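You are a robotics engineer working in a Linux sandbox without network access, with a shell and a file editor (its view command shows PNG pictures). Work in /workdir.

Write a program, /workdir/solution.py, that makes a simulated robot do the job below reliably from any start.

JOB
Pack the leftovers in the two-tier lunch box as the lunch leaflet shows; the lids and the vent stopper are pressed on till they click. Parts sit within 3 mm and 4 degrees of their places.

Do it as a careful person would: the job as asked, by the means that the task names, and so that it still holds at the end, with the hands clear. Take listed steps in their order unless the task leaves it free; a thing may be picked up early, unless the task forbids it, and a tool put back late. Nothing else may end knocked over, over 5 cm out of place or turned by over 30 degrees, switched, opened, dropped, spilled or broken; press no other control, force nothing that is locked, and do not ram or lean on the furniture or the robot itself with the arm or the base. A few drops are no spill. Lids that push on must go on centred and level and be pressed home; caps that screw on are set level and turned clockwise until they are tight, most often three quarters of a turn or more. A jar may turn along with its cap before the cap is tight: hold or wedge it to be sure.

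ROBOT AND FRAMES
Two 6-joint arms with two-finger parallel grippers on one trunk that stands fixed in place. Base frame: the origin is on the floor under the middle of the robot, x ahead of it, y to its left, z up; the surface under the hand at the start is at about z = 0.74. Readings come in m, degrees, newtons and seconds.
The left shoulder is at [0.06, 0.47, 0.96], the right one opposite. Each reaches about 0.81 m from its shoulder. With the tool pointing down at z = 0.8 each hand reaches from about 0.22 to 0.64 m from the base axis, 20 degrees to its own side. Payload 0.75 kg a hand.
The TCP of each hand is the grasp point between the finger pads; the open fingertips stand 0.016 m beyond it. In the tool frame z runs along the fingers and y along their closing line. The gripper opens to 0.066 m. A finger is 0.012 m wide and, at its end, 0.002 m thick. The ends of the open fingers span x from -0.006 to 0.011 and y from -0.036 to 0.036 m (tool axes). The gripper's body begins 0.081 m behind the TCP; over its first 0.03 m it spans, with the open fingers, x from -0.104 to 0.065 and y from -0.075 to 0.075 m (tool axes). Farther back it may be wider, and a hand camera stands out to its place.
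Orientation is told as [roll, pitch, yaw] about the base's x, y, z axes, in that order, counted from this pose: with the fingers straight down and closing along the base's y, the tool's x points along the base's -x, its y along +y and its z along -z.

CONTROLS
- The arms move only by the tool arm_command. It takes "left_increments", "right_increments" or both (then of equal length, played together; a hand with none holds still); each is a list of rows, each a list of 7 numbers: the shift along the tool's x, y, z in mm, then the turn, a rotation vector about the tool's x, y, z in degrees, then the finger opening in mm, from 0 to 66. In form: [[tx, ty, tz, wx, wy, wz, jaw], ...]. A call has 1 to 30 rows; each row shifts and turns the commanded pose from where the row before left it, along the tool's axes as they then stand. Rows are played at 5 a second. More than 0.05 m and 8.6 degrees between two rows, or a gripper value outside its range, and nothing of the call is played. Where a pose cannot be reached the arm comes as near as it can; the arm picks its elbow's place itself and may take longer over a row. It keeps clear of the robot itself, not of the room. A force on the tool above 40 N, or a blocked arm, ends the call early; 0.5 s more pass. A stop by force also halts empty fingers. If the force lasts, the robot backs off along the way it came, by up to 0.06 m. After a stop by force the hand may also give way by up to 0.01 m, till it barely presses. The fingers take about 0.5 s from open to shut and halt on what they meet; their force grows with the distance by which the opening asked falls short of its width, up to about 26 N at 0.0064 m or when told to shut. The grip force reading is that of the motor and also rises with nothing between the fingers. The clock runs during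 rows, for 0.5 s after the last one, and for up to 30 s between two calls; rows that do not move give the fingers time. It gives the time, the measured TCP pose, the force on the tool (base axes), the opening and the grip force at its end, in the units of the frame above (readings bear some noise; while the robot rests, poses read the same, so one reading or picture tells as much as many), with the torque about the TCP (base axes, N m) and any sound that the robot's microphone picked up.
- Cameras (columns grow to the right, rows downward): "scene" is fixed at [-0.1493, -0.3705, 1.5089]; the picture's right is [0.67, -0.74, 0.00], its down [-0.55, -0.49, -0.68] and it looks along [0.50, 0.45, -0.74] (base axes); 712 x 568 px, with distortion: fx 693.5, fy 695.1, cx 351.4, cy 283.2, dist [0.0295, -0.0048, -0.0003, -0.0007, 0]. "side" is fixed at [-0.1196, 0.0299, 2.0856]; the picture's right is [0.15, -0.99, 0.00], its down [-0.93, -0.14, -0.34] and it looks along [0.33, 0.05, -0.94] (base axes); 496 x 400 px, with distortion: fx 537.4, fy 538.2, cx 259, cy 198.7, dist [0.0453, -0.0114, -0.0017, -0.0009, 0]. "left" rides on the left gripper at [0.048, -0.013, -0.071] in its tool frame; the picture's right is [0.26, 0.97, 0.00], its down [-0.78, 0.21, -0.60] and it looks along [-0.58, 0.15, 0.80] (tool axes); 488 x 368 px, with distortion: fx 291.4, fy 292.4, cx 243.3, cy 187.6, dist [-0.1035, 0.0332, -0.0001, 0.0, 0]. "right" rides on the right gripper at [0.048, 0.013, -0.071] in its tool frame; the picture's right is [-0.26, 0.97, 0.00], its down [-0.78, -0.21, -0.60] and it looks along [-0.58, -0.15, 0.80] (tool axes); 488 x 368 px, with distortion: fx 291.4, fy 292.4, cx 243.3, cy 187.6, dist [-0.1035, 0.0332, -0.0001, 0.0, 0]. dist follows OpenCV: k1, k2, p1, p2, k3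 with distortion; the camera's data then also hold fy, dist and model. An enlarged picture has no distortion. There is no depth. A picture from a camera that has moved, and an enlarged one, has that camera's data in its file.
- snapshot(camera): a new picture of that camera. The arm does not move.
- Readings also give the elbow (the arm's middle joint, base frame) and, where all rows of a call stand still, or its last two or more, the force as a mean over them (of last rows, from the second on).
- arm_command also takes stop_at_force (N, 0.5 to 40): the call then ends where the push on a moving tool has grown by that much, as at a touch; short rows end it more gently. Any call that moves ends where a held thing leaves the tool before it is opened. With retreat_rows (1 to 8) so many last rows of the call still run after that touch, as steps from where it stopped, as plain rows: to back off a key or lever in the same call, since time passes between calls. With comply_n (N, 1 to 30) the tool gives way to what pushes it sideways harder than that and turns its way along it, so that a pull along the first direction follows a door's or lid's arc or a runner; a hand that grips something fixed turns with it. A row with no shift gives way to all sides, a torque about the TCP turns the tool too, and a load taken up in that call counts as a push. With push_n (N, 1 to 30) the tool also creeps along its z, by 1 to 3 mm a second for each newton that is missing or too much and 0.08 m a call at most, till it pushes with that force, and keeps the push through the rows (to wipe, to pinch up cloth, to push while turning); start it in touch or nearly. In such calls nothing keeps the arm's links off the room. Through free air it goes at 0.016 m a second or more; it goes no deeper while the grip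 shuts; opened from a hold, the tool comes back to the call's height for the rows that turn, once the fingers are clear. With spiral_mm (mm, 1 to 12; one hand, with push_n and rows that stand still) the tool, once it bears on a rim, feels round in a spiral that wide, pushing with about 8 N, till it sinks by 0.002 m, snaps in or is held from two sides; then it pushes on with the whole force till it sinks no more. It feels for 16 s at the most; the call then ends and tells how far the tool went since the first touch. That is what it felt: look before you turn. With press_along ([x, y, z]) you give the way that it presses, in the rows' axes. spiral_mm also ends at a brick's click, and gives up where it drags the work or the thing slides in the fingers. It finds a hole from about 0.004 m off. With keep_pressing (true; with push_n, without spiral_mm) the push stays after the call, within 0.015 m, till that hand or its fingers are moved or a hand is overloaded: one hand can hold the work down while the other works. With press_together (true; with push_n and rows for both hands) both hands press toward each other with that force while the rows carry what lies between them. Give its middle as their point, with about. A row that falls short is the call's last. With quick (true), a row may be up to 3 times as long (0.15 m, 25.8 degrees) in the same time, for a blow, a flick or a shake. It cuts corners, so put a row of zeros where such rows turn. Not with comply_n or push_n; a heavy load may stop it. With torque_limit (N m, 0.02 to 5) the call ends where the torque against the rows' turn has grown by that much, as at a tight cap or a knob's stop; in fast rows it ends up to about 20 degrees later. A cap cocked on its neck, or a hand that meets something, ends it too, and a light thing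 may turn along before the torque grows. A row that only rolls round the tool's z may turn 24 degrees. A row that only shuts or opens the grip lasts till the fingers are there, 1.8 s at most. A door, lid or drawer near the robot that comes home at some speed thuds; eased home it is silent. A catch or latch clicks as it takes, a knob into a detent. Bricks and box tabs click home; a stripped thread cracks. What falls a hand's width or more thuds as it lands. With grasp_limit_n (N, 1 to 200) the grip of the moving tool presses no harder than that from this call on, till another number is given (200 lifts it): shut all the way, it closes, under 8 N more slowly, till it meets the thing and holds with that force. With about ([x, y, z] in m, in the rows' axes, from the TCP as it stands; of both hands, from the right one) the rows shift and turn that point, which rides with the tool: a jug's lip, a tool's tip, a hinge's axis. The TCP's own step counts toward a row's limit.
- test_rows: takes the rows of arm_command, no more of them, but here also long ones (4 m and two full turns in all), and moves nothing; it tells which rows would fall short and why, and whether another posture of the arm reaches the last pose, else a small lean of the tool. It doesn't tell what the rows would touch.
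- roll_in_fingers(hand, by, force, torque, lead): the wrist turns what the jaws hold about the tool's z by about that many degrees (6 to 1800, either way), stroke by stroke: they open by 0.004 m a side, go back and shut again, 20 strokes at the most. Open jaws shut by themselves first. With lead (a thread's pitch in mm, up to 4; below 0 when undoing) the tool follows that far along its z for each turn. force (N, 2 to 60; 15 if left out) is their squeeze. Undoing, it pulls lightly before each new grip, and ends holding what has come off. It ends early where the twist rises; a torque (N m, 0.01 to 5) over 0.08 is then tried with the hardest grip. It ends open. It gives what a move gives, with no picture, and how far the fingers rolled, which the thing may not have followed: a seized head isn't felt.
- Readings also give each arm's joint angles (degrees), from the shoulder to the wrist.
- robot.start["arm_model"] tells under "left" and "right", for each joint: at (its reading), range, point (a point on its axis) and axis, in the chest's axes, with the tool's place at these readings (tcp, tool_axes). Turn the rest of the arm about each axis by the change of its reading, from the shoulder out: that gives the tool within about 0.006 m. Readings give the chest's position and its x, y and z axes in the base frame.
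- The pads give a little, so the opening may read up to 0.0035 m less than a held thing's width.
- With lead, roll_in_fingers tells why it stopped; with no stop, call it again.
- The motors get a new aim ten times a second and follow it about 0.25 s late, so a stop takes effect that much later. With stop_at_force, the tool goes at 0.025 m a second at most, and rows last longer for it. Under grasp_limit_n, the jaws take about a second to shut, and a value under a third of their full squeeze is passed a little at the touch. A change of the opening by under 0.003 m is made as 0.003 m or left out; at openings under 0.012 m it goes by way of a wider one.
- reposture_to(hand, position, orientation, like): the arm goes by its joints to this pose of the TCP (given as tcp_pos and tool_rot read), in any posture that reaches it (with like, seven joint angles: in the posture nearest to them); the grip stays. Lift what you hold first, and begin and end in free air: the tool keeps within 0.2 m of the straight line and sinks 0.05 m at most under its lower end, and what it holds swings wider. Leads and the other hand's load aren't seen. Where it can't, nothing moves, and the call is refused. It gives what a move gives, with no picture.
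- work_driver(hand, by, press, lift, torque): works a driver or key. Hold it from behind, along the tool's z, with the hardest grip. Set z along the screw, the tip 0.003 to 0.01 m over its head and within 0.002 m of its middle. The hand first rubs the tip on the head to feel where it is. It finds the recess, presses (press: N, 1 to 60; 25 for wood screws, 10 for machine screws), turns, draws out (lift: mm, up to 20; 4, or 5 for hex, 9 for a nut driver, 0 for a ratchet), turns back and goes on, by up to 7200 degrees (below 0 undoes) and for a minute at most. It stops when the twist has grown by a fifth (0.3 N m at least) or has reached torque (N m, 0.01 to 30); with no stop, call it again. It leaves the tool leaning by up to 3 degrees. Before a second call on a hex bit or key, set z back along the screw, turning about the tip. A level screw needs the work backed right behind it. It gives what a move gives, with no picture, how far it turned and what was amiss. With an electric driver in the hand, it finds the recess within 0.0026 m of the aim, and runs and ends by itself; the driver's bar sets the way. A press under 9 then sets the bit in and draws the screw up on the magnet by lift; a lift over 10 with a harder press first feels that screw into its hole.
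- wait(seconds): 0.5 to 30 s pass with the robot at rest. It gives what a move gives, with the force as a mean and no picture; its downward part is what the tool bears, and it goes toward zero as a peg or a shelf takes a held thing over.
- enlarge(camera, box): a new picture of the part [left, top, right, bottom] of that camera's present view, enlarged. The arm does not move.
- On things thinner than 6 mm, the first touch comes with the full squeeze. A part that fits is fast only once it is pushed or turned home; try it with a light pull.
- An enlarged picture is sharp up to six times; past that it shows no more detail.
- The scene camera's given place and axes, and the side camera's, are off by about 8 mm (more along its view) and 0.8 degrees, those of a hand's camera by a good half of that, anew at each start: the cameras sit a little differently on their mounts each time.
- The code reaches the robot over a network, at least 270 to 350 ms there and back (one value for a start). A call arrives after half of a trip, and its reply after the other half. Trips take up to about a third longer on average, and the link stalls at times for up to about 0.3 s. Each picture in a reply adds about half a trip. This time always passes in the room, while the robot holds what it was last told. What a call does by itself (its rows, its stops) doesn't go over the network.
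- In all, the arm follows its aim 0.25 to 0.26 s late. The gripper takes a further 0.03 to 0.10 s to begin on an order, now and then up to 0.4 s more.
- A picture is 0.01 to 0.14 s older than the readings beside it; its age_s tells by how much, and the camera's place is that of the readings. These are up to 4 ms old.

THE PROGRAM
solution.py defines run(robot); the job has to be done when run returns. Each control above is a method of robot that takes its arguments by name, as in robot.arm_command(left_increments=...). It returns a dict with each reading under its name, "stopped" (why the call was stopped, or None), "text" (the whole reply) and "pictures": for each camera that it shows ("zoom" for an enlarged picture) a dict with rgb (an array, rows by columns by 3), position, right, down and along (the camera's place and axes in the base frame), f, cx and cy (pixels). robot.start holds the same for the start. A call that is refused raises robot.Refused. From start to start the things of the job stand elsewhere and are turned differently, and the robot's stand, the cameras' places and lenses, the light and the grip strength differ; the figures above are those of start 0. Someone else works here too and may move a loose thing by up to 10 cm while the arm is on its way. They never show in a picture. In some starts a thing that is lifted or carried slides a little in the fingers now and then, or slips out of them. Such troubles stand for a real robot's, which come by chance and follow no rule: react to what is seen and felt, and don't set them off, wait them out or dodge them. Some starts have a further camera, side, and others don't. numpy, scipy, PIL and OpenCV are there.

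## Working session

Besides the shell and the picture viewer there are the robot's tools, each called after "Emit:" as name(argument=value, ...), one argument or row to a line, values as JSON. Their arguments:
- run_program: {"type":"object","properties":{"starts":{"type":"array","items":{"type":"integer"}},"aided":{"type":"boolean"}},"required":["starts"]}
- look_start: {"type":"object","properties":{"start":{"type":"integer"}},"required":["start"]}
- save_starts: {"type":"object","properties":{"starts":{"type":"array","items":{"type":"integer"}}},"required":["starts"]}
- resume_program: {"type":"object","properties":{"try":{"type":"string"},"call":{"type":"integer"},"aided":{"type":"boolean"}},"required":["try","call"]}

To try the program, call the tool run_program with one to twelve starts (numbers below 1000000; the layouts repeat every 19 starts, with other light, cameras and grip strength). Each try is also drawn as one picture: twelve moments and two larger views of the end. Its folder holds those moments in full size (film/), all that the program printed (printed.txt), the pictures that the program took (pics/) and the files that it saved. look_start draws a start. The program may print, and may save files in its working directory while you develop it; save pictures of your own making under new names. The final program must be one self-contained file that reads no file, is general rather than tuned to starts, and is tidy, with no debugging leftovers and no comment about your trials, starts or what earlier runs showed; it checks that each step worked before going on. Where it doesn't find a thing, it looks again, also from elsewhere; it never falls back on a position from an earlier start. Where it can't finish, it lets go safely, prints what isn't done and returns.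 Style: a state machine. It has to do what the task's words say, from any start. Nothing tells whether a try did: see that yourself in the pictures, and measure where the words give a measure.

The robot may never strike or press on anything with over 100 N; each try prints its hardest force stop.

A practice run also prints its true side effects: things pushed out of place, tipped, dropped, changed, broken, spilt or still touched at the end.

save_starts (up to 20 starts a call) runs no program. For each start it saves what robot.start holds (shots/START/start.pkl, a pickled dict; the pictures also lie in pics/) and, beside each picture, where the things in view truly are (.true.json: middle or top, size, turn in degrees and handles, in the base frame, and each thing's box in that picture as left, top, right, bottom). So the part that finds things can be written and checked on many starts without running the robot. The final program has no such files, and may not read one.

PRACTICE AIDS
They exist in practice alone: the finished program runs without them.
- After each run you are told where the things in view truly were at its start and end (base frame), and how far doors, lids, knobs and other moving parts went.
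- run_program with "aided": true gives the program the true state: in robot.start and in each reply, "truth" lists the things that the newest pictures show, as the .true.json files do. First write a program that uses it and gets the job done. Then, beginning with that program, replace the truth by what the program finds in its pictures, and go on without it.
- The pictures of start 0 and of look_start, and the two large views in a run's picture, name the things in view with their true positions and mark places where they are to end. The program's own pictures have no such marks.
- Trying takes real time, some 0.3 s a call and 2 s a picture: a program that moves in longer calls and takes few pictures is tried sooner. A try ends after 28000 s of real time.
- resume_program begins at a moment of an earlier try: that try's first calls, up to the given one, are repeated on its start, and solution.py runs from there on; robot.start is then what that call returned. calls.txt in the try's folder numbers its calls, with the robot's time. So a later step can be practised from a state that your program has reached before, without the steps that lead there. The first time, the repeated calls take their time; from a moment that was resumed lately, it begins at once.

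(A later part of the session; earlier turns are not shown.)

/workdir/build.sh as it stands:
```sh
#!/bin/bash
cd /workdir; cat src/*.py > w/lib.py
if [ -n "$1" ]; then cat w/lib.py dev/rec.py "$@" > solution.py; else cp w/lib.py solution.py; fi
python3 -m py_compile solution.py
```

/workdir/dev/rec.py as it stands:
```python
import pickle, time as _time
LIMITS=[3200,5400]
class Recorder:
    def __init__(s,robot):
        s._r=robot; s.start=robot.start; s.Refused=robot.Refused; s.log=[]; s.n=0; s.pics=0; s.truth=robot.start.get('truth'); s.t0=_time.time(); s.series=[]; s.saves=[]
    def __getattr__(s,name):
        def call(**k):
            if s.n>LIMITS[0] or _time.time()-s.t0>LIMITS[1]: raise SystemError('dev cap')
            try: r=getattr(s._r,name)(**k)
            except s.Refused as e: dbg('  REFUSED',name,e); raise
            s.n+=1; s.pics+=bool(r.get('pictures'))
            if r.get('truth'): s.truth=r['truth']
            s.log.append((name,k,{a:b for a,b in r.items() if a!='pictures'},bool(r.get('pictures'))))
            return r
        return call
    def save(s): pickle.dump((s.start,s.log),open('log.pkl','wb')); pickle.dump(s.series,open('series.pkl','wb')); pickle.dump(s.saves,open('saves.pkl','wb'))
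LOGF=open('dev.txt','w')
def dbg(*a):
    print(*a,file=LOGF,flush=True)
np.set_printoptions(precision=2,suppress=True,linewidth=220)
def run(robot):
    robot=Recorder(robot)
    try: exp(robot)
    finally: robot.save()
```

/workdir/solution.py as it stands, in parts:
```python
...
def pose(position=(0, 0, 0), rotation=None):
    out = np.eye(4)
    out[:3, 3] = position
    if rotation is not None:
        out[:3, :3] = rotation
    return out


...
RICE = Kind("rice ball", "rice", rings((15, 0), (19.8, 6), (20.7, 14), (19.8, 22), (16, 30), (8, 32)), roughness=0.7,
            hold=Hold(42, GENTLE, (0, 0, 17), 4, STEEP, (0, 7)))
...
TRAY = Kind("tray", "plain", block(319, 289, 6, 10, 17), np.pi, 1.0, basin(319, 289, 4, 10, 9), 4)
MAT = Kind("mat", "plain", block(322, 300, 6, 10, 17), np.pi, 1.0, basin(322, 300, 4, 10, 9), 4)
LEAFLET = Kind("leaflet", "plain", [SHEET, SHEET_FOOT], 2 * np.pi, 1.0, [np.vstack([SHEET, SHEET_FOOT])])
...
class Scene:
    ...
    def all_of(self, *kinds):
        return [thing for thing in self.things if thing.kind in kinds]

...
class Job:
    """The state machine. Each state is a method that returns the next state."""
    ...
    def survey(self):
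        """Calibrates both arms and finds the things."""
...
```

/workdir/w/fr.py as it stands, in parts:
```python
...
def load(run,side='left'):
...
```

```bash
cd /workdir && python3 - <<'E'
import json,glob,collections,numpy as np
R=collections.defaultdict(list)
for f in glob.glob('shots/*/**/*scene*.true.json',recursive=True):
    d=json.load(open(f))
    L=d if isinstance(d,list) else d.get('things',d)
    for u in L:
        c=u.get('centre') or u.get('top')
        if c: R[u['name']].append(c[:2])
for k,v in R.items():
    v=np.array(v); print(k,len(v),v.min(0),v.max(0))
E
cat src/40_vision.py
```

```text
lower lunch box tier 23 [ 0.323 -0.001] [0.473 0.223]
upper lunch box tier 23 [0.426 0.27 ] [0.526 0.47 ]
divider 46 [0.27  0.413] [0.537 0.624]
leftover chicken piece 46 [ 0.219 -0.26 ] [0.333 0.045]
leftover spinach clump 46 [ 0.29  -0.207] [0.406 0.062]
rice ball 46 [ 0.285 -0.359] [ 0.406 -0.072]
sauce pot 46 [ 0.361 -0.206] [0.484 0.062]
fluted cup 46 [ 0.451 -0.311] [0.689 0.06 ]
small plum 46 [ 0.431 -0.347] [ 0.569 -0.084]


# ---------------------------------------------------------------- seeing

# For each colour, the ranges of hue (degrees), saturation and brightness: score 0, 1, 1, 0 at the four marks.
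ANY = (-999, -998, 998, 999)
COLOURS = {
    "teal": ((140, 160, 200, 215), (0.12, 0.35, 2, 3), (0.03, 0.08, 2, 3)),
    "cream": ((34, 39, 90, 120), (0.03, 0.08, 0.28, 0.42), (0.25, 0.4, 2, 3)),
    "orange": ((5, 14, 28, 35), (0.48, 0.62, 2, 3), (0.1, 0.2, 2, 3)),
    "roast": ((5, 18, 39, 44), (0.3, 0.66, 2, 3), (0.05, 0.12, 2, 3)),
    "green": ((45, 58, 120, 150), (0.05, 0.2, 2, 3), (0.02, 0.06, 0.55, 0.8)),
    "rice": ((28, 36, 65, 90), (0.035, 0.1, 0.28, 0.42), (0.12, 0.25, 2, 3)),
    "sauce": ((38, 43, 65, 80), (0.2, 0.42, 2, 3), (0.25, 0.45, 2, 3)),
    "yellow": ((36, 43, 62, 75), (0.45, 0.62, 2, 3), (0.18, 0.32, 2, 3)),
    "pink": ((-55, -40, -8, 2), (0.25, 0.45, 2, 3), (0.15, 0.3, 2, 3)),
    "purple": ((-70, -45, 0, 14), (0.12, 0.28, 2, 3), (0.02, 0.06, 0.5, 0.7)),
    "plain": (ANY, (-2, -1, 0.15, 0.36), (0.12, 0.25, 2, 3)),
    "black": (ANY, ANY, (-2, -1, 0.15, 0.45)),
    "amber": ((5, 14, 42, 55), (0.15, 0.6, 2, 3), (0.1, 0.2, 2, 3)),
    "brown": ((-20, 0, 80, 150), ANY, (0.02, 0.05, 2, 3)),
    "pale": ((20, 35, 120, 165), (-2, -1, 0.4, 0.6), (0.05, 0.12, 2, 3)),
    "maroon": ((-55, -40, 2, 18), (0.15, 0.35, 2, 3), (0.02, 0.06, 2, 3)),
}
# With only the box behind it, a thing is still told by a wider range when it glares or lies in deep shade. The cream
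# tier is then followed by the bright line of its rim.
IN_THE_BOX = {"orange": "amber", "roast": "brown", "rice": "pale", "pink": "maroon", "cream": "rim"}
GAMMA = 2.2
# Further ranges for colours that glare or lie in the hand's shade.
OTHER_LIGHT = {
    "sauce": ((28, 33, 60, 70), (0.45, 0.55, 2, 3), (0.08, 0.15, 0.55, 0.65)),
    "purple": ((-70, -45, 25, 35), (0.22, 0.3, 0.62, 0.72), (0.02, 0.05, 0.3, 0.42)),
    "cream": (ANY, (-2, -1, 0.1, 0.2), (0.86, 0.94, 2, 3)),
    "orange": ((5, 14, 50, 58), (0.5, 0.65, 2, 3), (0.93, 0.97, 2, 3)),
    "amber": ((5, 14, 65, 75), (0.16, 0.3, 2, 3), (0.93, 0.97, 2, 3)),
}


def sample(image, pixels, outside=0.0):
    pixels = np.asarray(pixels, np.float32)
    return cv2.remap(image, pixels[..., 0], pixels[..., 1], cv2.INTER_LINEAR, borderValue=outside)


def white_balance(pictures):
    """Gains that make the commonest near-grey of the pictures neutral."""
    pixels = np.vstack([picture["rgb"][::2, ::2].reshape(-1, 3) for picture in pictures]).astype(float)
    pixels = np.log(pixels[(pixels.max(1) < 245) & (pixels.min(1) > 60)])
    edges = np.arange(-0.18, 0.181, 0.006)
    counts = np.histogram2d(pixels[:, 0] - pixels[:, 1], pixels[:, 2] - pixels[:, 1], (edges, edges))[0]
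    red, blue = np.unravel_index(ndimage.gaussian_filter(counts, 2).argmax(), counts.shape)
    return np.exp(-np.array([edges[red] + 0.003, 0.0, edges[blue] + 0.003])).astype(np.float32)


class View:
    """A picture of a hand camera, with the arm's readings at the time."""

    def __init__(self, arm, picture, things=()):
        self.arm, self.gap, self.things = arm, arm.gap, things
        self.rgb = cv2.GaussianBlur(picture["rgb"].astype(np.float32) / 255, (0, 0), 0.7)
        self.light = cv2.GaussianBlur((picture["rgb"].astype(np.float32) / 255) ** GAMMA, (0, 0), 0.7)
        self.focus, self.middle = picture["f"], np.array([picture["cx"], picture["cy"]])
        self.q = arm.solve(camera_pose(picture) @ inverse(arm.mount), arm.q)
        self.load = arm.gravity(self.q)
        self.jitter = np.zeros(6)
        self.scores, self.known = {}, (None, None)
        self.hidden = np.zeros(self.rgb.shape[:2], np.float32)

    def hide_fingers(self):
        mount = inverse(self.arm.mount @ small_pose(self.arm.error[10:]))
        for sign in (1, -1):
            for lengths in ((0, 54), (52, 62, 68)):
                self.cover(self.pixels(apply(mount, finger(self.gap, sign, lengths))), 2)

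    def cover(self, pixels, margin):
        hull = cv2.convexHull(np.clip(pixels, -9000, 9000).round().astype(np.int32))
        cv2.fillConvexPoly(self.hidden, hull, 1.0)
        cv2.polylines(self.hidden, [hull], True, 1.0, 2 * margin)

    def blocked(self, points, own):
        """Which points of the thing own lie behind other things."""
        behind = np.zeros(len(points), bool)
        for thing in self.things:
            if thing is own:
                continue
            ends = apply(inverse(thing.pose), np.vstack([points, self.camera[:3, 3]]))
            low, high, heights = ends.min(0), ends.max(0), ends @ DIRECTIONS.T
            rise = heights[-1] - heights[:-1] + 1e-12
            for least, most, offsets in thing.kind.solids:
                if np.all(least < high) and np.all(most > low):
                    crossing = (offsets - heights[:-1]) / rise
                    enters, leaves = np.where(rise < 0, crossing, -9).max(1), np.where(rise > 0, crossing, 1).min(1)
                    behind |= (enters > 0.02) & (enters < leaves)
        return behind

    @property
    def camera(self):
        key = self.arm.error.tobytes() + self.jitter.tobytes()
        if key != self.known[0]:
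            self.known = key, displaced(self.arm.true_camera(self.q, self.load, self.arm.error), self.jitter)
        return self.known[1]

    def pixels(self, local):
        return self.middle + self.focus * local[..., :2] / np.maximum(local[..., 2:], 1e-3)

    def project(self, points):
        return self.pixels(apply(inverse(self.camera), points))

    def gradient(self, points, normals):
        """By how many pixels a point moves along a normal in the picture, per metre along each base axis."""
        local = apply(inverse(self.camera), points)
        slant = (local[:, :2] * normals).sum(1) / local[:, 2]
        return (np.c_[normals, -slant] * (self.focus / local[:, 2:])) @ self.camera[:3, :3].T

    @cached_property
    def hsv(self):
        # A channel that is nearly clipped says little about the cast, and bright colours come out paler.
        gains = 1 + (self.arm.balance - 1) * np.clip((1 - self.rgb) / 0.15, 0, 1)
        hue, saturation, value = cv2.split(cv2.cvtColor(self.rgb * gains, cv2.COLOR_RGB2HSV))
        return (hue + 90) % 360 - 90, saturation / (1.55 - 0.8 * value), value

    def score(self, colour):
        if colour not in self.scores:
            scores = [np.prod([np.interp(channel, marks, (0, 1, 1, 0)) for channel, marks in zip(self.hsv, ranges)], 0)
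                      for ranges in (COLOURS[colour], OTHER_LIGHT.get(colour)) if ranges]
            self.scores[colour] = np.max(scores, 0).astype(np.float32)
        return self.scores[colour]


def outline(view, thing, spacing=4.0):
    """Model points along the outline of a thing in a view, with their pixels and outward normals."""
    kind, where = thing.kind, thing.pose
    hulls, found = [], [np.empty((0, 8))]
    for points in [RIM] if thing.colour == "rim" else kind.parts:
        local = apply(inverse(view.camera) @ where, points)
        if local[:, 2].min() < 0.015:
            continue
        pixels = view.pixels(local)
        hull = cv2.convexHull(pixels.astype(np.float32), returnPoints=False).ravel()
        following = np.roll(hull, -1)
        sides = pixels[following] - pixels[hull]
        lengths = np.linalg.norm(sides, axis=1) + 1e-9
        normals = sides[:, ::-1] * (1, -1) / lengths[:, None]
        ends = np.cumsum(lengths)
        count = int(np.clip(ends[-1] / spacing, 24, 300))
        marks = (np.arange(count) + 0.5) * ends[-1] / count
        side = np.searchsorted(ends, marks)
        share = (1 - (ends[side] - marks) / lengths[side])[:, None]
        model = points[hull[side]] * (1 - share) + points[following[side]] * share
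        found.append(np.c_[model, view.project(apply(where, model)), normals[side], np.full(count, len(hulls))])
        hulls.append((normals, (normals * pixels[hull]).sum(1)))
    found = np.vstack(found)
    for index, (normals, offsets) in enumerate(hulls):
        found = found[(found[:, 7] == index) | ((found[:, 3:5] @ normals.T - offsets).max(1) > 1.5)]
    found = found[found[:, 2] > kind.crest]
    if kind.glossy:
        slant = ((view.middle - found[:, 3:5]) * found[:, 5:7]).sum(1) / view.focus
        facing = np.c_[found[:, 5:7], slant] @ view.camera[2, :3]
        found = found[(facing > -0.02) | (facing < -0.35)]
    return found[:, :3], found[:, 3:5], found[:, 5:7]


PLAIN_SHARE, BAND_CONTRAST = 0.25, 0.03


def steepness(light, edges, colour):
    """How fast lines of colour samples change across their edges; mere shading of the inner colour counts little."""
    change = np.gradient(light, axis=1)
    if colour == "cream":  # the lit rim is brighter than both the wall and what lies beyond
        return np.maximum(-change[..., 2], 0)
    rows = np.arange(len(light))[:, None]
    inner, outer = (light[rows, np.clip(edges[:, None] + span, 0, light.shape[1] - 1)].mean(1)
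                    for span in (np.arange(-6, -1), np.arange(3, 8)))
    other = outer - inner * ((outer * inner).sum(1) / ((inner ** 2).sum(1) + 1e-9))[:, None]
    other /= np.linalg.norm(other, axis=1)[:, None] + 1e-9
    return np.maximum((change * other[:, None]).sum(2), 0) + PLAIN_SHARE * np.linalg.norm(change, axis=2)


def find_edges(view, colour, lines, steps, hidden, reach):
    """Along each line of pixels: how clearly a colour ends, and at which of the steps."""
    width = int(max(4, reach))
    sums = np.cumsum(sample(view.score(colour), lines), 1)
    drop = (2 * sums[:, width:-width] - sums[:, :-2 * width] - sums[:, 2 * width:]) / width
    drop[hidden[:, width:-width]] = 0
    best = width + (drop * np.exp(-0.5 * (steps[width:-width] / reach) ** 2)).argmax(1)
    # The colours tell which edge it is; the steepest change of the picture tells just where it lies.
    slope = steepness(sample(view.light, lines), best, colour)
    return drop[np.arange(len(lines)), best - width], peaks(slope, steps, steps[best] + 0.25)


def find_bands(view, pixels, normals, steps, hidden, reach, breadth):
    """Likewise for a band of some breadth that is brighter than both its sides."""
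    def rise(side):
        ends = [steps + side * np.maximum(breadth[:, None] / 2, 1.0) + ahead for ahead in (-0.75, 0.75)]
        before, after = (sample(view.rgb, pixels[:, None] + end[..., None] * normals[:, None]) for end in ends)
        return np.maximum(side * (before - after) / (before + after + 0.1), 0)

    band = np.sqrt((rise(-1) * rise(1)).max(2)) / BAND_CONTRAST
    band[hidden] = 0
    best = (np.sqrt(band) * np.exp(-0.5 * (steps / reach) ** 2)).argmax(1)
    return band[np.arange(len(band)), best], peaks(band, steps, steps[best])


def peaks(curves, steps, guesses):
    weights = curves.astype(float) ** 4 * np.exp(-0.5 * (steps - guesses[:, None]) ** 2) + 1e-30
    return (weights * steps).sum(1) / weights.sum(1)


class Sighting:
    """The edges of one thing in one view, sought within reach pixels of where it is expected."""

    def __init__(self, view, thing, reach):
        self.view, self.thing, self.swell = view, thing, 0.0
        points, pixels, normals = outline(view, thing)
        span = 2 * reach + max(4, reach)
        steps = np.arange(-span, span + 1) / 2
        lines = pixels[:, None] + steps[:, None] * normals[:, None]
        self.seen, self.visible = 0.0, 0
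        self.points, self.normals, self.offsets = points[:0], normals[:0], np.empty(0)
        hidden = ndimage.maximum_filter1d(sample(view.hidden, lines, 1.0) > 0.1, 7, 1) if len(points) else np.True_
        if hidden.all():
            return
        world = apply(thing.pose, points)
        if thing.colour == "rim":
            breadth = WALL * MM * np.linalg.norm(view.gradient(world, normals)[:, :2], axis=1)
            strength, shift = find_bands(view, pixels, normals, steps, hidden, reach, breadth)
        else:
            strength, shift = find_edges(view, thing.colour, lines, steps, hidden, reach)
        visible = ~hidden[:, span] & ~view.blocked(world, thing)
        good = visible & (strength > 0.25)
        self.seen, self.visible = visible.mean(), visible.sum()
        self.points, self.normals = points[good], normals[good]
        self.offsets = (pixels[good] * normals[good]).sum(1) + shift[good]

    def misses(self):
        """Distance of each edge from the outline in pixels, the edge's place, and its pixels per metre there."""
        world = apply(self.thing.pose, self.points)
        miss = (self.view.project(world) * self.normals).sum(1) - self.offsets + self.swell
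        return miss, world, self.view.gradient(world, self.normals)

    def noise(self, gradient, blur=1.0):
        return np.hypot(0.5 * blur, self.thing.kind.roughness * np.linalg.norm(gradient, axis=1).mean())

    def agreeing(self):
        """How many of the visible places on the outline have their edge close by."""
        if not len(self.points):
            return 0
        miss, _, gradient = self.misses()
        noise, miss = self.noise(gradient), miss - self.swell
        return int((np.abs(miss - np.clip(np.median(miss), -1.5 * noise, 1.5 * noise)) < 2.5 * noise).sum())


def displaced(a, twist):
    """Pose a, shifted and turned about its own origin along the base axes."""
    return pose(a[:3, 3] + twist[:3], turn(twist[3:]) @ a[:3, :3])


class Belief:
    """By how much some things that move as one may be off their poses, along and about the axes of a frame."""

    def __init__(self, things, spread, frame=None):
        self.expected = {thing: thing.pose for thing in things}
        self.spread, self.offset = spread, np.zeros(6)
        self.frame = pose(things[0].middle) if frame is None else frame

    def move(self, step):
        self.offset = self.offset + step
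        for thing, expected in self.expected.items():
            thing.pose = self.frame @ small_pose(self.offset) @ inverse(self.frame) @ expected


JITTER = np.r_[[0.3 * MM] * 3, [0.06 * DEG] * 3]


def adjust(sightings, beliefs, arms=(), blur=1.0, rounds=3):
    """Moves the things that have a belief, and the calibration of the arms, till the outlines lie on the edges."""
    sightings = [s for s in sightings if len(s.points) > 3]
    views = [view for view in dict.fromkeys(s.view for s in sightings) if view.arm in arms]
    views = views if len(views) > 1 else []
    owners = {thing: belief for belief in beliefs for thing in belief.expected}
    columns, size = {}, 0
    for group, width in ((beliefs, 6), (arms, 16), (views, 6), (sightings, 1)):
        for member in group:
            columns[member] = np.arange(size, size + width)
            size += width
    for _ in range(rounds):
        spread, offset = np.ones(size), np.zeros(size)
        for belief in beliefs:
            spread[columns[belief]], offset[columns[belief]] = belief.spread, belief.offset
        for arm in arms:
            spread[columns[arm]], offset[columns[arm]] = arm.spread, arm.error - arm.expected
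        for view in views:
            spread[columns[view]], offset[columns[view]] = JITTER, view.jitter
        levers = {view: view.arm.camera_levers(view.q, view.load) for view in {s.view for s in sightings}}
        normal, pull = np.zeros((size, size)), np.zeros(size)
        for s in sightings:
            miss, world, gradient = s.misses()
            noise = s.noise(gradient, blur)
            spread[columns[s]], offset[columns[s]] = noise, s.swell
            parts = {s: np.ones((len(miss), 1))}
            if s.thing in owners:
                belief = owners[s.thing]
                pivot, axes = apply(belief.frame, belief.offset[:3]), belief.frame[:3, :3]
                parts[belief] = np.c_[gradient @ axes, np.cross(world - pivot, gradient) @ axes]
            moved = -np.c_[gradient, np.cross(world - s.view.camera[:3, 3], gradient)]
            if s.view in views:
                parts[s.view] = moved
            if s.view.arm in arms:
                parts[s.view.arm] = moved @ levers[s.view]
            jacobian, index = np.hstack(list(parts.values())), np.concatenate([columns[member] for member in parts])
            # Neighbouring edges err alike, so a long outline counts for less than its length.
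            weight = min(1.0, 3 / np.sqrt(len(miss))) / (noise ** 2 + 0.5 * miss ** 2)
            normal[np.ix_(index, index)] += jacobian.T @ (jacobian * weight[:, None])
            pull[index] += jacobian.T @ (weight * miss)
        spread = np.maximum(spread, 1e-9)
        step = -spread * np.linalg.solve(normal * np.outer(spread, spread) + np.eye(size),
                                         pull * spread + offset / spread)
        for belief in beliefs:
            belief.move(step[columns[belief]])
        for arm in arms:
            arm.error = arm.error + step[columns[arm]]
        for view in views:
            view.jitter += step[columns[view]]
        for s in sightings:
            s.swell += step[columns[s]][0]


def leeway(shift, height=0.0, yaw=0.0, tilt=0.0):
    """Spread of a pose from mm and degrees."""
    return np.r_[shift * MM, shift * MM, height * MM, tilt * DEG, tilt * DEG, yaw * DEG]


def agreement(sightings):
    """Share of the visible outline that lies on edges, and how many whole outlines are visible."""
    return (sum(s.agreeing() for s in sightings) / max(1, sum(s.visible for s in sightings)),
            sum(s.seen for s in sightings))


def fit(thing, views, spread, reaches=(12, 6, 3, 3), frame=None):
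    """Draws a thing onto its edges and returns the agreement."""
    beliefs = [Belief([thing], spread, frame)]
    for reach in reaches:
        sightings = [Sighting(view, thing, reach) for view in views]
        adjust(sightings, beliefs, blur=max(1.0, reach / 3), rounds=2)
    return agreement(sightings)


def patches(views, kind, rest, middle, radius, covers=(), cover_score=0.0):
    """Places near middle where the views show a patch of a kind's colour and shape, the clearest first.

    Where the things in covers stand, the colour is taken to match by cover_score.
    """
    points = apply(rest, kind.points)
    size = np.ptp(points[:, :2], axis=0)
    cell = float(np.clip(np.sqrt(size.prod()) / 16, 2 * MM, 10 * MM))
    half = int(norm(size) / 2 / cell) + 5
    ticks = np.arange(-int(radius / cell) - half, int(radius / cell) + half + 1) * cell
    wide = np.linalg.norm(points[:, :2], axis=1)
    level = points[wide > 0.97 * wide.max(), 2]
    grid = np.stack(np.meshgrid(middle[0] + ticks, middle[1] + ticks, middle[2] + (level.mean() + level.max()) / 2),
                    -1)[:, :, 0]
    colour, weight = np.zeros((2, *grid.shape[:2]), np.float32)
    for view in views:
        ray = view.camera[:3, 3] - grid
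        steep = np.clip(3 * (ray[..., 2] / np.linalg.norm(ray, axis=2) - 0.45), 0, 1).astype(np.float32)
        pixels = view.project(grid)
        clear = steep * (1 - sample(view.hidden, pixels, 1.0))
        colour += clear * sample(view.score(kind.colour), pixels)
        weight += clear
    known = (weight > 0.05).astype(np.float32)
    colour = known * colour / np.maximum(weight, 0.05)
    for thing in covers:
        corners = (thing.points[:, :2] - grid[0, 0, :2]) / cell
        cv2.fillConvexPoly(colour, cv2.convexHull(corners.round().astype(np.int32)), cover_score)
    yaws = np.arange(0, kind.period, max(4 * DEG, 3 * cell / size.max())) if kind.period else np.zeros(1)
    responses = []
    for yaw in yaws:
        inner = np.zeros((2 * half + 1,) * 2, np.uint8)
        corners = (points @ turn(UP * yaw).T)[:, :2] / cell + half
        cv2.fillConvexPoly(inner, cv2.convexHull(corners.round().astype(np.int32)), 1)
        ring = cv2.dilate(inner, cv2.getStructuringElement(cv2.MORPH_ELLIPSE, (9, 9))) - inner
        means = []
        for mask in (inner, ring):
            kernel = (mask / mask.sum()).astype(np.float32)
            share = cv2.filter2D(known, -1, kernel)
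            means.append((cv2.filter2D(colour, -1, kernel) / np.maximum(share, 0.01), share))
        responses.append((means[0][0] - means[1][0]) * np.clip(2 * np.minimum(means[0][1], means[1][1]) - 0.2, 0, 1))
    response = np.max(responses, 0)
    peak = (response == ndimage.maximum_filter(response, int(max(size.min(), 25 * MM) / cell) | 1)) & (response > 0.15)
    peak &= np.linalg.norm(grid[..., :2] - middle[:2], axis=2) <= radius
    order = sorted(zip(*np.nonzero(peak)), key=lambda at: -response[at])
    return [flat_pose(*grid[at][:2], middle[2], yaws[np.argmax([r[at] for r in responses])]) @ rest for at in order]
```

```bash
cd /workdir && python3 - <<'E'
import pickle,glob,numpy as np,sys
sys.path.insert(0,'w')
for f in sorted(glob.glob('runs/03*/saves.pkl')+glob.glob('runs/027*/saves.pkl')):
    try: sv=pickle.load(open(f,'rb'))[0]
    except Exception as e: print(f,e); continue
    T=sv['things']
    m=[p[1][:2,3] for p in T if p[0]=='mat']
    c=[p[1][:2,3] for p in T if any(k in p[0] for k in('upper','divider','box lid','lunch box lid'))]
    t=[p[1][:2,3] for p in T if p[0]=='tray']
    l=[p[1][:2,3] for p in T if p[0]=='leaflet']
    print(f.split('/')[1],len(c),np.round(np.array(m)*1e3),np.round((m[0]-np.mean(c,0))*1e3) if m else None,np.round(np.array(t)*1e3),np.round(np.array(l)*1e3))
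E
sed -n 95,219p src/30_shapes.py
```

```text
030_start1003 3 [[347. 304.]] [-26. -61.] [[ 346. -241.]] [[550.  19.]]
030_start1006 3 [[401. 305.]] [-26. -61.] [[ 388. -237.]] [[596. -12.]]
030_start1007 3 [[350. 403.]] [-26. -61.] [[ 347. -142.]] [[548. 206.]]
030_start1009 3 [[344. 355.]] [-57. -74.] [[ 344. -190.]] [[562.  79.]]
030_start20 3 [[352. 355.]] [-27. -61.] [[ 339. -186.]] [[562. 109.]]
030_start21 3 [[344. 355.]] [-57. -74.] [[ 343. -189.]] [[561.  80.]]
030_start22 3 [[400. 407.]] [-21. -66.] [[ 400. -138.]] [[592. 203.]]
030_start28 3 [[345. 356.]] [-25. -61.] [[ 340. -189.]] [[560.  92.]]
030_start5 3 [[353. 404.]] [-25. -61.] [[ 357. -140.]] [[539. 114.]]
034_start1011 3 [[347. 358.]] [-26. -61.] [[ 346. -188.]] [[565.  68.]]
034_start1014 3 [[406. 501.]] [-22. -65.] [[401. -43.]] [[595. 279.]]
034_start1018 3 [[449. 350.]] [-26. -60.] [[ 439. -195.]] [[625.  89.]]
034_start1019 3 [[341. 310.]] [-24. -61.] [[ 350. -234.]] [[546. 108.]]
035_start1010 3 [[400. 407.]] [-21. -66.] [[ 399. -138.]] [[592. 203.]]
035_start1012 3 [[351. 405.]] [-25. -61.] [[ 356. -139.]] [[537. 112.]]
035_start1016 3 [[345. 357.]] [-25. -61.] [[ 340. -189.]] [[567.  92.]]
035_start1029 3 [[745. 271.]] [ 324. -201.] [[ 400. -139.]] [[ 632. -532.]]
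035_start1031 3 [[353. 405.]] [-25. -61.] [[ 357. -139.]] [[540. 115.]]
035_start1035 3 [[344. 357.]] [-25. -61.] [[ 340. -188.]] [[561.  89.]]
class Kind:
    """Look and size of one kind of thing. Its frame stands on the middle of its underside."""

    def __init__(self, name, colour, parts, period=None, roughness=0.1, solids=None, floor=None, hold=None,
                 press=None, lying=False, crest=-1, glossy=False):
        self.name, self.colour, self.hold, self.press = name, colour, hold, press
        self.parts = parts if isinstance(parts, list) else [parts]  # convex bodies that show in its colour
        self.points = np.vstack(self.parts)
        self.period = period  # turn after which it looks the same; None if it is round
        self.roughness = roughness * MM  # how far its outline strays from the model
        self.crest = crest * MM  # height from which on its outline stands out from its shadow
        self.glossy = glossy  # its sides lose their colour when they are seen at a slant
        self.floor = floor and floor * MM  # height at which things stand in it
        self.bodies = solids or self.parts  # convex bodies that make it up
        self.solids = [(points.min(0), points.max(0), (points @ DIRECTIONS.T).max(0)) for points in self.bodies]
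        self.bulk = np.vstack(self.bodies)
        self.size = np.r_[2 * np.abs(self.bulk[:, :2]).max(0), self.bulk[:, 2].max()]
        self.middle = UP * self.size[2] / 2
        self.rests = [np.eye(4)]
        if lying:
            self.rests.append(pose((0, self.size[2] / 2, self.size[1] / 2), turn((np.pi / 2, 0, 0))))
        # Moves that leave it looking the same.
        self.twins = [flat_pose(0, 0, 0, yaw) for yaw in np.arange(0, 2 * np.pi - DEG, period or 15 * DEG)]
        if lying and period:
            self.twins += [twin @ pose(2 * self.middle, turn((np.pi, 0, 0))) for twin in self.twins]

    @cached_property
    def footprint(self):
        """Points on and within its outline as seen from above."""
        hull = cv2.convexHull(self.bulk[:, :2].astype(np.float32))
        grid = product(*(np.linspace(-0.499, 0.499, int(size / (18 * MM)) + 2) * size for size in self.size[:2]))
        points = np.array([*hull[:, 0], *(point for point in grid if cv2.pointPolygonTest(hull, point, False) > 0)])
        return np.c_[points, np.zeros(len(points))]


class Thing:
    def __init__(self, kind, where):
        self.kind, self.pose = kind, where
        self.packed = self.inspected = False
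        self.elusive = False  # it was missed from close by, but found in its place from farther off

    @property
    def colour(self):
        return IN_THE_BOX.get(self.kind.colour, self.kind.colour) if self.packed else self.kind.colour

    @property
    def upturned(self):
        return self.kind is STOPPER and self.pose[2, 2] < -0.5

    @property
    def middle(self):
        return apply(self.pose, self.kind.middle)

    @property
    def points(self):
        return apply(self.pose, self.kind.bulk)


# ---------------------------------------------------------------- the things of the job

FIRM, GENTLE = 200, 4
FLANGE = MM * np.array([(x, side * (10 - bevel), z) for bevel, z in ((2, 0), (0, 4.5), (0, 31.5), (2, 36))
                        for x in (57.5, 61.5 - bevel) for side in (1, -1)])
CHICKEN_CONTOUR = [(35.2, 0), (33.8, 7), (26.9, 12.9), (18.6, 18.3), (5.9, 19.3), (-6.1, 19.4), (-18.7, 18.3),
                   (-28.3, 13.5), (-32.6, 6.7), (-34.6, 0), (-34.6, -7.2), (-30.4, -14.5), (-19.9, -19.5),
                   (-6.5, -20.8), (5.9, -19.2), (17, -16.8), (26.5, -12.8), (33.6, -7)]
CHICKEN_WAIST = (-2.4, -0.6, 10.5)
SHEET = MM * np.array([(x, y, z) for x, z in ((0, 4), (148, 261)) for y in (-210, 210)])
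SHEET_FOOT = block(195, 420, 0, 3) + (97.5 * MM, 0, 0)

WALL = 2.5
RIM = block(196 - WALL, 130 - WALL, 54, 54, 7 - WALL / 2)  # the middle line of a tier's rim
LOWER_TIER = Kind("lower tier", "teal", block(196, 130, 0, 54, 7), np.pi, 0.3, basin(196, 130, 4, 54, WALL), 4,
                  crest=53)
UPPER_TIER = Kind("upper tier", "cream", block(196, 130, 6, 54, 7), np.pi, 0.3, basin(196, 130, 10, 54, WALL), 10,
                  Hold(WALL, FIRM, (0, 63.75, 36), 3, SLIGHT, yaws=(0, 180), sway=3), crest=53)
BOX_LID = Kind("lid", "teal", block(196, 130, 9, 12, 2), np.pi, 0.2,
               [block(196, 130, 0, 12), block(70, 22, 12, 30), rings((8.5, 30), (8.5, 36.5))],
               hold=Hold(22, FIRM, (0, 0, 20), 5, SLIGHT, lowest=14.5, sway=2), press=Press(12, 27, 3.5), crest=11)
DIVIDER = Kind("divider", "orange", [block(117, 3, 0.2, 35.8), FLANGE, FLANGE * (-1, 1, 1)], np.pi, 0.3,
               hold=Hold(3, FIRM, (-28, 0, 22), 3, SLIGHT, sway=1), lying=True, glossy=True)
CHICKEN = Kind("chicken piece", "roast", lump(CHICKEN_CONTOUR, (0.75, 0), (1, 7), (1, 14), (0.8, 19), (0.5, 22)),
               2 * np.pi, 0.45,
               hold=Hold(40, GENTLE, CHICKEN_WAIST, 6, SLIGHT, (0, 7, 14), (0, 180), spare=10, sink=1.2))
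SPINACH = Kind("spinach clump", "green", rings((11, 0), (15.3, 4), (17, 9.5), (14.5, 14), (8, 16)), roughness=0.8,
               hold=Hold(33, GENTLE, (0, 0, 8), 5, STEEP, (0, 7), lowest=3))
RICE = Kind("rice ball", "rice", rings((15, 0), (19.8, 6), (20.7, 14), (19.8, 22), (16, 30), (8, 32)), roughness=0.7,
            hold=Hold(42, GENTLE, (0, 0, 17), 4, STEEP, (0, 7)))
POT = Kind("sauce pot", "sauce", rings((17.8, 25.9), (17.8, 26)), solids=[rings((19, 0), (19, 26))],
           hold=Hold(38, 7, (0, 0, 18), 2, STEEP))
POT_LID = Kind("pot lid", "pink", rings((22.5, 0), (22.5, 11)), hold=Hold(45, 7, (0, 0, 6), 3, MODERATE),
               press=Press(11, 0, 1.2))
SEALED_POT = Kind("closed pot", "pink", rings((22.5, 19), (22.5, 30)), hold=Hold(45, 7, (0, 0, 24.5), 3, STEEP),
                  solids=[*POT.bodies, rings((22.5, 19), (22.5, 30))])
CUP = Kind("fluted cup", "yellow", rings((24.5, 22.9), (24.5, 23)), roughness=0.3,
           solids=[rings((17.5, 0), (24.5, 23))], hold=Hold(49, GENTLE, (0, 0, 21), 6, STEEP))
PLUM = Kind("plum", "purple", ball(15.3, 30), hold=Hold(31, GENTLE, (0, 0, 15), 2, STEEP))
STOPPER = Kind("vent stopper", "orange", [rings((10.5, 7.5), (10.5, 18), (9.5, 19)), rings((3.6, 0), (5, 2), (5, 8))],
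               hold=Hold(21, 7, (0, 0, 13), 3, STEEP, lowest=8.5), press=Press(19, 0, 1.3), lying=True)
TRAY = Kind("tray", "plain", block(319, 289, 6, 10, 17), np.pi, 1.0, basin(319, 289, 4, 10, 9), 4)
MAT = Kind("mat", "plain", block(322, 300, 6, 10, 17), np.pi, 1.0, basin(322, 300, 4, 10, 9), 4)
LEAFLET = Kind("leaflet", "plain", [SHEET, SHEET_FOOT], 2 * np.pi, 1.0, [np.vstack([SHEET, SHEET_FOOT])])
DECK = Kind("deck", "black", block(344, 1200, 0, 833))
COVERS, FIXTURES = (UPPER_TIER, BOX_LID), (TRAY, MAT, LEAFLET, DECK)

# What lies on its side is stood up with the tool leaning one way before and the other way after.
for lean in (38 * DEG, 52 * DEG):
    for side in (1, -1):
        STOPPER.hold.add((0, 0, 13), 3, tool_rotation(0.0, side * lean), 8.5)
        DIVIDER.hold.add((59.4, side * (2.9 + 5.2 * np.cos(lean)), 22), 0, tool_rotation(np.pi / 2, side * lean))

# The stopper's head is gripped alike either way up.
HEAD, HEAD_HEIGHT = 13.25 * MM * UP, 11.5 * MM
TURNED_OVER = pose(2 * HEAD, turn((np.pi, 0, 0)))
STOPPER.hold.grips += [TURNED_OVER @ grip for grip in STOPPER.hold.grips]
STOPPER.hold.tolls *= 2

# Close to a wall or to the robot's body, a chicken piece is only just held by fingers that lean farther over.
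for heading, lean, side in product((0, 180), (0, 10, -10, 20, -20), (1, -1)):
    CHICKEN.hold.add(CHICKEN_WAIST, 6, tool_rotation(*np.radians((heading, lean, side * 17))), toll=1.0)
    CHICKEN.hold.add(CHICKEN_WAIST, 6, tool_rotation(*np.radians((heading, lean, side * 20))), 1.2, toll=5.0)

# A plum in its cup can only be pinched above the rim.
for lean in (0, 8, -8, 16, -16):
    PLUM.hold.add((0, 0, 21.3 + 0.04 * abs(lean)), 0, tool_rotation(0.0, lean * DEG), toll=5.0)
```

```bash
cd /workdir && python3 - <<'E'
import pickle,glob,numpy as np,sys
for f in sorted(glob.glob('runs/03*/saves.pkl')+glob.glob('runs/02[1-9]*/saves.pkl')):
    try: sv=pickle.load(open(f,'rb'))[0]
    except Exception as e: print(f,e); continue
    T=sv['things']
    m=[p[1][:2,3] for p in T if p[0]=='mat']
    c=[p[1][:2,3] for p in T if p[0] in('upper tier','divider','lid')]
    t=[p[1][:2,3] for p in T if p[0]=='tray']
    d=[p[1][:2,3] for p in T if p[0] in('chicken piece','spinach clump','rice ball','sauce pot')]
    if m and t and c and d: print(f.split('/')[1],len(c),np.round((m[0]-np.median(c,0))*1e3),len(d),np.round((t[0]-np.median(d,0))*1e3),end=' | ')
E
cat w/ed1.py
```

```text
021_start0 4 [  0. -36.] 8 [ 43. -34.] | 021_start11 4 [  0. -37.] 8 [ 42. -34.] | 021_start12 4 [  1. -36.] 8 [ 42. -34.] | 021_start13 4 [  0. -37.] 8 [ 43. -28.] | 021_start16 4 [  1. -36.] 8 [ 43. -34.] | 021_start2 4 [ -0. -37.] 8 [ 42. -34.] | 021_start3 4 [  7. -37.] 8 [ 42. -43.] | 021_start4 4 [ -0. -37.] 8 [ 42. -35.] | 021_start9 4 [  1. -36.] 8 [ 40. -37.] | 022_start1 4 [ -0. -37.] 8 [ 43. -37.] | 022_start10 4 [ -0. -37.] 8 [ 43. -39.] | 022_start12 4 [  1. -36.] 8 [ 43. -34.] | 022_start14 4 [ -1. -37.] 8 [ 41. -34.] | 022_start15 4 [  0. -37.] 8 [ 36. -42.] | 022_start17 4 [ -9. -31.] 8 [ 43.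 -34.] | 022_start18 4 [  0. -37.] 8 [ 44. -31.] | 022_start3 4 [  7. -36.] 8 [ 42. -43.] | 022_start6 4 [ -0. -37.] 8 [ 43. -40.] | 022_start8 4 [  0. -36.] 8 [ 41. -34.] | 023_start11 4 [  0. -37.] 8 [ 42. -34.] | 023_start13 4 [  0. -37.] 8 [ 43. -28.] | 023_start14 4 [ -1. -37.] 8 [ 41. -34.] | 023_start15 4 [  0. -37.] 8 [ 36. -42.] | 023_start17 4 [ -9. -31.] 8 [ 43. -34.] | 023_start18 4 [  0. -37.] 8 [ 44. -31.] | 023_start3 4 [  7. -36.] 8 [ 42. -43.] | 023_start5 4 [  1. -37.] 8 [ 43. -67.] | 023_start8 4 [  0. -36.] 8 [ 41. -34.] | 023_start9 4 [  1. -36.] 8 [ 40. -37.] | 024_start1 4 [ -0. -37.] 8 [ 43. -37.] | 024_start10 4 [ -0. -37.] 8 [ 43. -39.] | 024_start12 4 [  1. -36.] 8 [ 43. -34.] | 024_start2 4 [ -0. -37.] 8 [ 42. -34.] | 024_start6 4 [ -0. -37.] 8 [ 43. -40.] | 024_start8 4 [  0. -36.] 8 [ 41. -34.] | 025_start19 4 [  1. -36.] 8 [ 43. -34.] | 025_start20 4 [ -0. -37.] 8 [ 42. -37.] | 025_start21 4 [ -0. -37.] 8 [ 43. -34.] | 025_start22 4 [  8. -37.] 8 [ 42. -43.] | 025_start24 4 [  1. -37.] 8 [ 43. -67.] | 025_start25 4 [ -0. -36.] 8 [ 43. -40.] | 025_start26 4 [  5. -38.] 8 [ 42. -44.] | 025_start27 4 [ -0. -36.] 8 [ 41. -34.] | 025_start28 4 [  1. -37.] 8 [ 40. -37.] | 028_start1009 4 [  0. -37.] 8 [ 43. -34.] | runs/029_start1003/saves.pkl list index out of range
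runs/029_start1007/saves.pkl list index out of range
runs/029_start1009/saves.pkl list index out of range
runs/029_start5/saves.pkl list index out of range
030_start1003 4 [ -0. -37.] 8 [ 36. -42.] | 030_start1006 4 [  0. -37.] 8 [ 44. -31.] | 030_start1007 4 [  0. -37.] 8 [ 43. -34.] | 030_start1009 4 [  0. -37.] 8 [ 43. -34.] | 030_start20 4 [ -0. -37.] 8 [ 42. -37.] | 030_start21 4 [ -0. -37.] 8 [ 43. -34.] | 030_start22 4 [  8. -37.] 8 [ 42. -43.] | 030_start28 4 [  1. -37.] 8 [ 40. -37.] | 030_start5 4 [  1. -37.] 8 [ 43. -67.] | 034_start1011 4 [ -0. -37.] 8 [ 43. -35.] | 034_start1014 4 [  5. -38.] 8 [ 42. -44.] | 034_start1018 4 [  0. -37.] 8 [ 42. -34.] | 034_start1019 4 [  1. -37.] 8 [ 43. -34.] | 035_start1010 4 [  7. -37.] 8 [ 42. -43.] | 035_start1012 4 [  1. -37.] 8 [ 43. -67.] | 035_start1016 4 [  1. -37.] 8 [ 40. -37.] | 035_start1029 4 [ 352. -172.] 8 [ 42. -43.] | 035_start1031 4 [  1. -37.] 8 [ 43. -67.] | 035_start1035 4 [  1. -36.] 8 [ 40. -37.] | import re
def sub(f,a,b,n=1):
    p='/workdir/src/'+f; s=open(p).read(); assert s.count(a)>=1,(f,a); assert n==0 or s.count(a)==n,(f,a,s.count(a)); open(p,'w').write(s.replace(a,b))
```

```bash
cd /workdir && cat > dev/sv2.py <<'E'


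def run(robot):
    job=Job(robot); job.survey()
    print('missing',[k.name for k in job.scene.missing]); print([(t.kind.name,np.round(t.pose[:2,3]*1e3).tolist()) for t in job.scene.all_of(TRAY,MAT,LEAFLET,RICE)])
    raise SystemError('survey only')
E
cat src/*.py dev/sv2.py > solution.py && python3 -m py_compile solution.py
```

```text
(no output)
```

Emit:
run_program(
  starts=[1010,1029],
  aided=true,
)

```text
start 1010: the program crashed; ended at 91 s after 36 calls; force stops 0; side effects: none; picture: runs/038_start1010/film.png
truly, at the start (base frame, m): lower lunch box tier middle [0.403, 0.14, 0.767], turned -91.0 degrees; upper lunch box tier middle [0.476, 0.37, 0.771], turned -90.0 degrees; divider middle [0.32, 0.513, 0.762], turned -90.0 degrees; leftover chicken piece middle [0.283, -0.055, 0.755], turned -95.0 degrees; leftover spinach clump middle [0.356, -0.038, 0.752], turned -90.0 degrees; rice ball middle [0.356, -0.172, 0.76], turned -90.0 degrees; sauce pot middle [0.425, -0.022, 0.757], turned 29.0 degrees; fluted cup middle [0.6, -0.112, 0.751], turned 106.0 degrees; small plum middle [0.513, -0.184, 0.759], turned -90.0 degrees; divider middle [0.462, 0.529, 0.762], turned -100.0 degrees; leftover chicken piece middle [0.283, -0.16, 0.755], turned -85.0 degrees; leftover spinach clump middle [0.376, -0.089, 0.752], turned -164.0 degrees; rice ball middle [0.356, -0.242, 0.76], turned -10.0 degrees; sauce pot middle [0.434, -0.106, 0.757], turned -90.0 degrees; fluted cup middle [0.689, -0.168, 0.751], turned 35.0 degrees; small plum middle [0.522, -0.268, 0.759], turned 86.0 degrees
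truly, at the end (base frame, m): lower lunch box tier middle [0.403, 0.14, 0.767], turned -91.0 degrees; upper lunch box tier middle [0.476, 0.37, 0.771], turned -90.0 degrees; divider middle [0.32, 0.513, 0.762], turned -90.0 degrees; leftover chicken piece middle [0.283, -0.055, 0.755], turned -95.0 degrees; leftover spinach clump middle [0.356, -0.038, 0.752], turned -90.0 degrees; rice ball middle [0.356, -0.172, 0.76], turned -90.0 degrees; sauce pot middle [0.425, -0.022, 0.757], turned 29.0 degrees; fluted cup middle [0.6, -0.112, 0.751], turned 106.0 degrees; small plum middle [0.513, -0.184, 0.759], turned -90.0 degrees; divider middle [0.462, 0.529, 0.762], turned -100.0 degrees; leftover chicken piece middle [0.283, -0.16, 0.755], turned -85.0 degrees; leftover spinach clump middle [0.376, -0.089, 0.752], turned -164.0 degrees; rice ball middle [0.356, -0.242, 0.76], turned -10.0 degrees; sauce pot middle [0.434, -0.106, 0.757], turned -90.0 degrees; fluted cup middle [0.689, -0.168, 0.751], turned 35.0 degrees; small plum middle [0.522, -0.268, 0.759], turned 86.0 degrees
missing []
[('rice ball', [357.0, -241.0]), ('rice ball', [357.0, -171.0]), ('tray', [399.0, -139.0]), ('mat', [400.0, 407.0]), ('leaflet', [592.0, 203.0])]
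Traceback (most recent call last):
  File "solution.py", line 2142, in run
    raise SystemError('survey only')
SystemError: survey only

start 1029: the program crashed; ended at 90 s after 36 calls; force stops 0; side effects: none; picture: runs/038_start1029/film.png
truly, at the start (base frame, m): lower lunch box tier middle [0.403, 0.14, 0.767], turned -91.0 degrees; upper lunch box tier middle [0.476, 0.37, 0.771], turned -90.0 degrees; divider middle [0.32, 0.513, 0.762], turned -90.0 degrees; leftover chicken piece middle [0.283, -0.055, 0.755], turned -95.0 degrees; leftover spinach clump middle [0.356, -0.038, 0.752], turned -90.0 degrees; rice ball middle [0.356, -0.172, 0.76], turned -90.0 degrees; sauce pot middle [0.425, -0.022, 0.757], turned 29.0 degrees; fluted cup middle [0.6, -0.112, 0.751], turned 106.0 degrees; small plum middle [0.513, -0.184, 0.759], turned -90.0 degrees; divider middle [0.462, 0.529, 0.762], turned -100.0 degrees; leftover chicken piece middle [0.283, -0.16, 0.755], turned -85.0 degrees; leftover spinach clump middle [0.376, -0.089, 0.752], turned -164.0 degrees; rice ball middle [0.356, -0.242, 0.76], turned -10.0 degrees; sauce pot middle [0.434, -0.106, 0.757], turned -90.0 degrees; fluted cup middle [0.689, -0.168, 0.751], turned 35.0 degrees; small plum middle [0.522, -0.268, 0.759], turned 86.0 degrees
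truly, at the end (base frame, m): lower lunch box tier middle [0.403, 0.14, 0.767], turned -91.0 degrees; upper lunch box tier middle [0.476, 0.37, 0.771], turned -90.0 degrees; divider middle [0.32, 0.513, 0.762], turned -90.0 degrees; leftover chicken piece middle [0.283, -0.055, 0.755], turned -95.0 degrees; leftover spinach clump middle [0.356, -0.038, 0.752], turned -90.0 degrees; rice ball middle [0.356, -0.172, 0.76], turned -90.0 degrees; sauce pot middle [0.425, -0.022, 0.757], turned 29.0 degrees; fluted cup middle [0.6, -0.112, 0.751], turned 106.0 degrees; small plum middle [0.513, -0.184, 0.759], turned -90.0 degrees; divider middle [0.462, 0.529, 0.762], turned -100.0 degrees; leftover chicken piece middle [0.283, -0.16, 0.755], turned -85.0 degrees; leftover spinach clump middle [0.376, -0.089, 0.752], turned -164.0 degrees; rice ball middle [0.356, -0.242, 0.76], turned -10.0 degrees; sauce pot middle [0.434, -0.106, 0.757], turned -90.0 degrees; fluted cup middle [0.689, -0.168, 0.751], turned 35.0 degrees; small plum middle [0.522, -0.268, 0.759], turned 86.0 degrees
missing []
[('rice ball', [357.0, -241.0]), ('rice ball', [357.0, -170.0]), ('tray', [399.0, -138.0]), ('mat', [399.0, 407.0]), ('leaflet', [591.0, 204.0])]
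Traceback (most recent call last):
  File "solution.py", line 2142, in run
    raise SystemError('survey only')
SystemError: survey only
```

```bash
cd /workdir && ./build.sh && rm -rf src_ctx14b && cp -r src src_ctx14b && tail -5 solution.py && awk 'length>120' solution.py | wc -l
```

```text
            print("The lunch box is packed.")


def run(robot):
    Job(robot).run()
0
```

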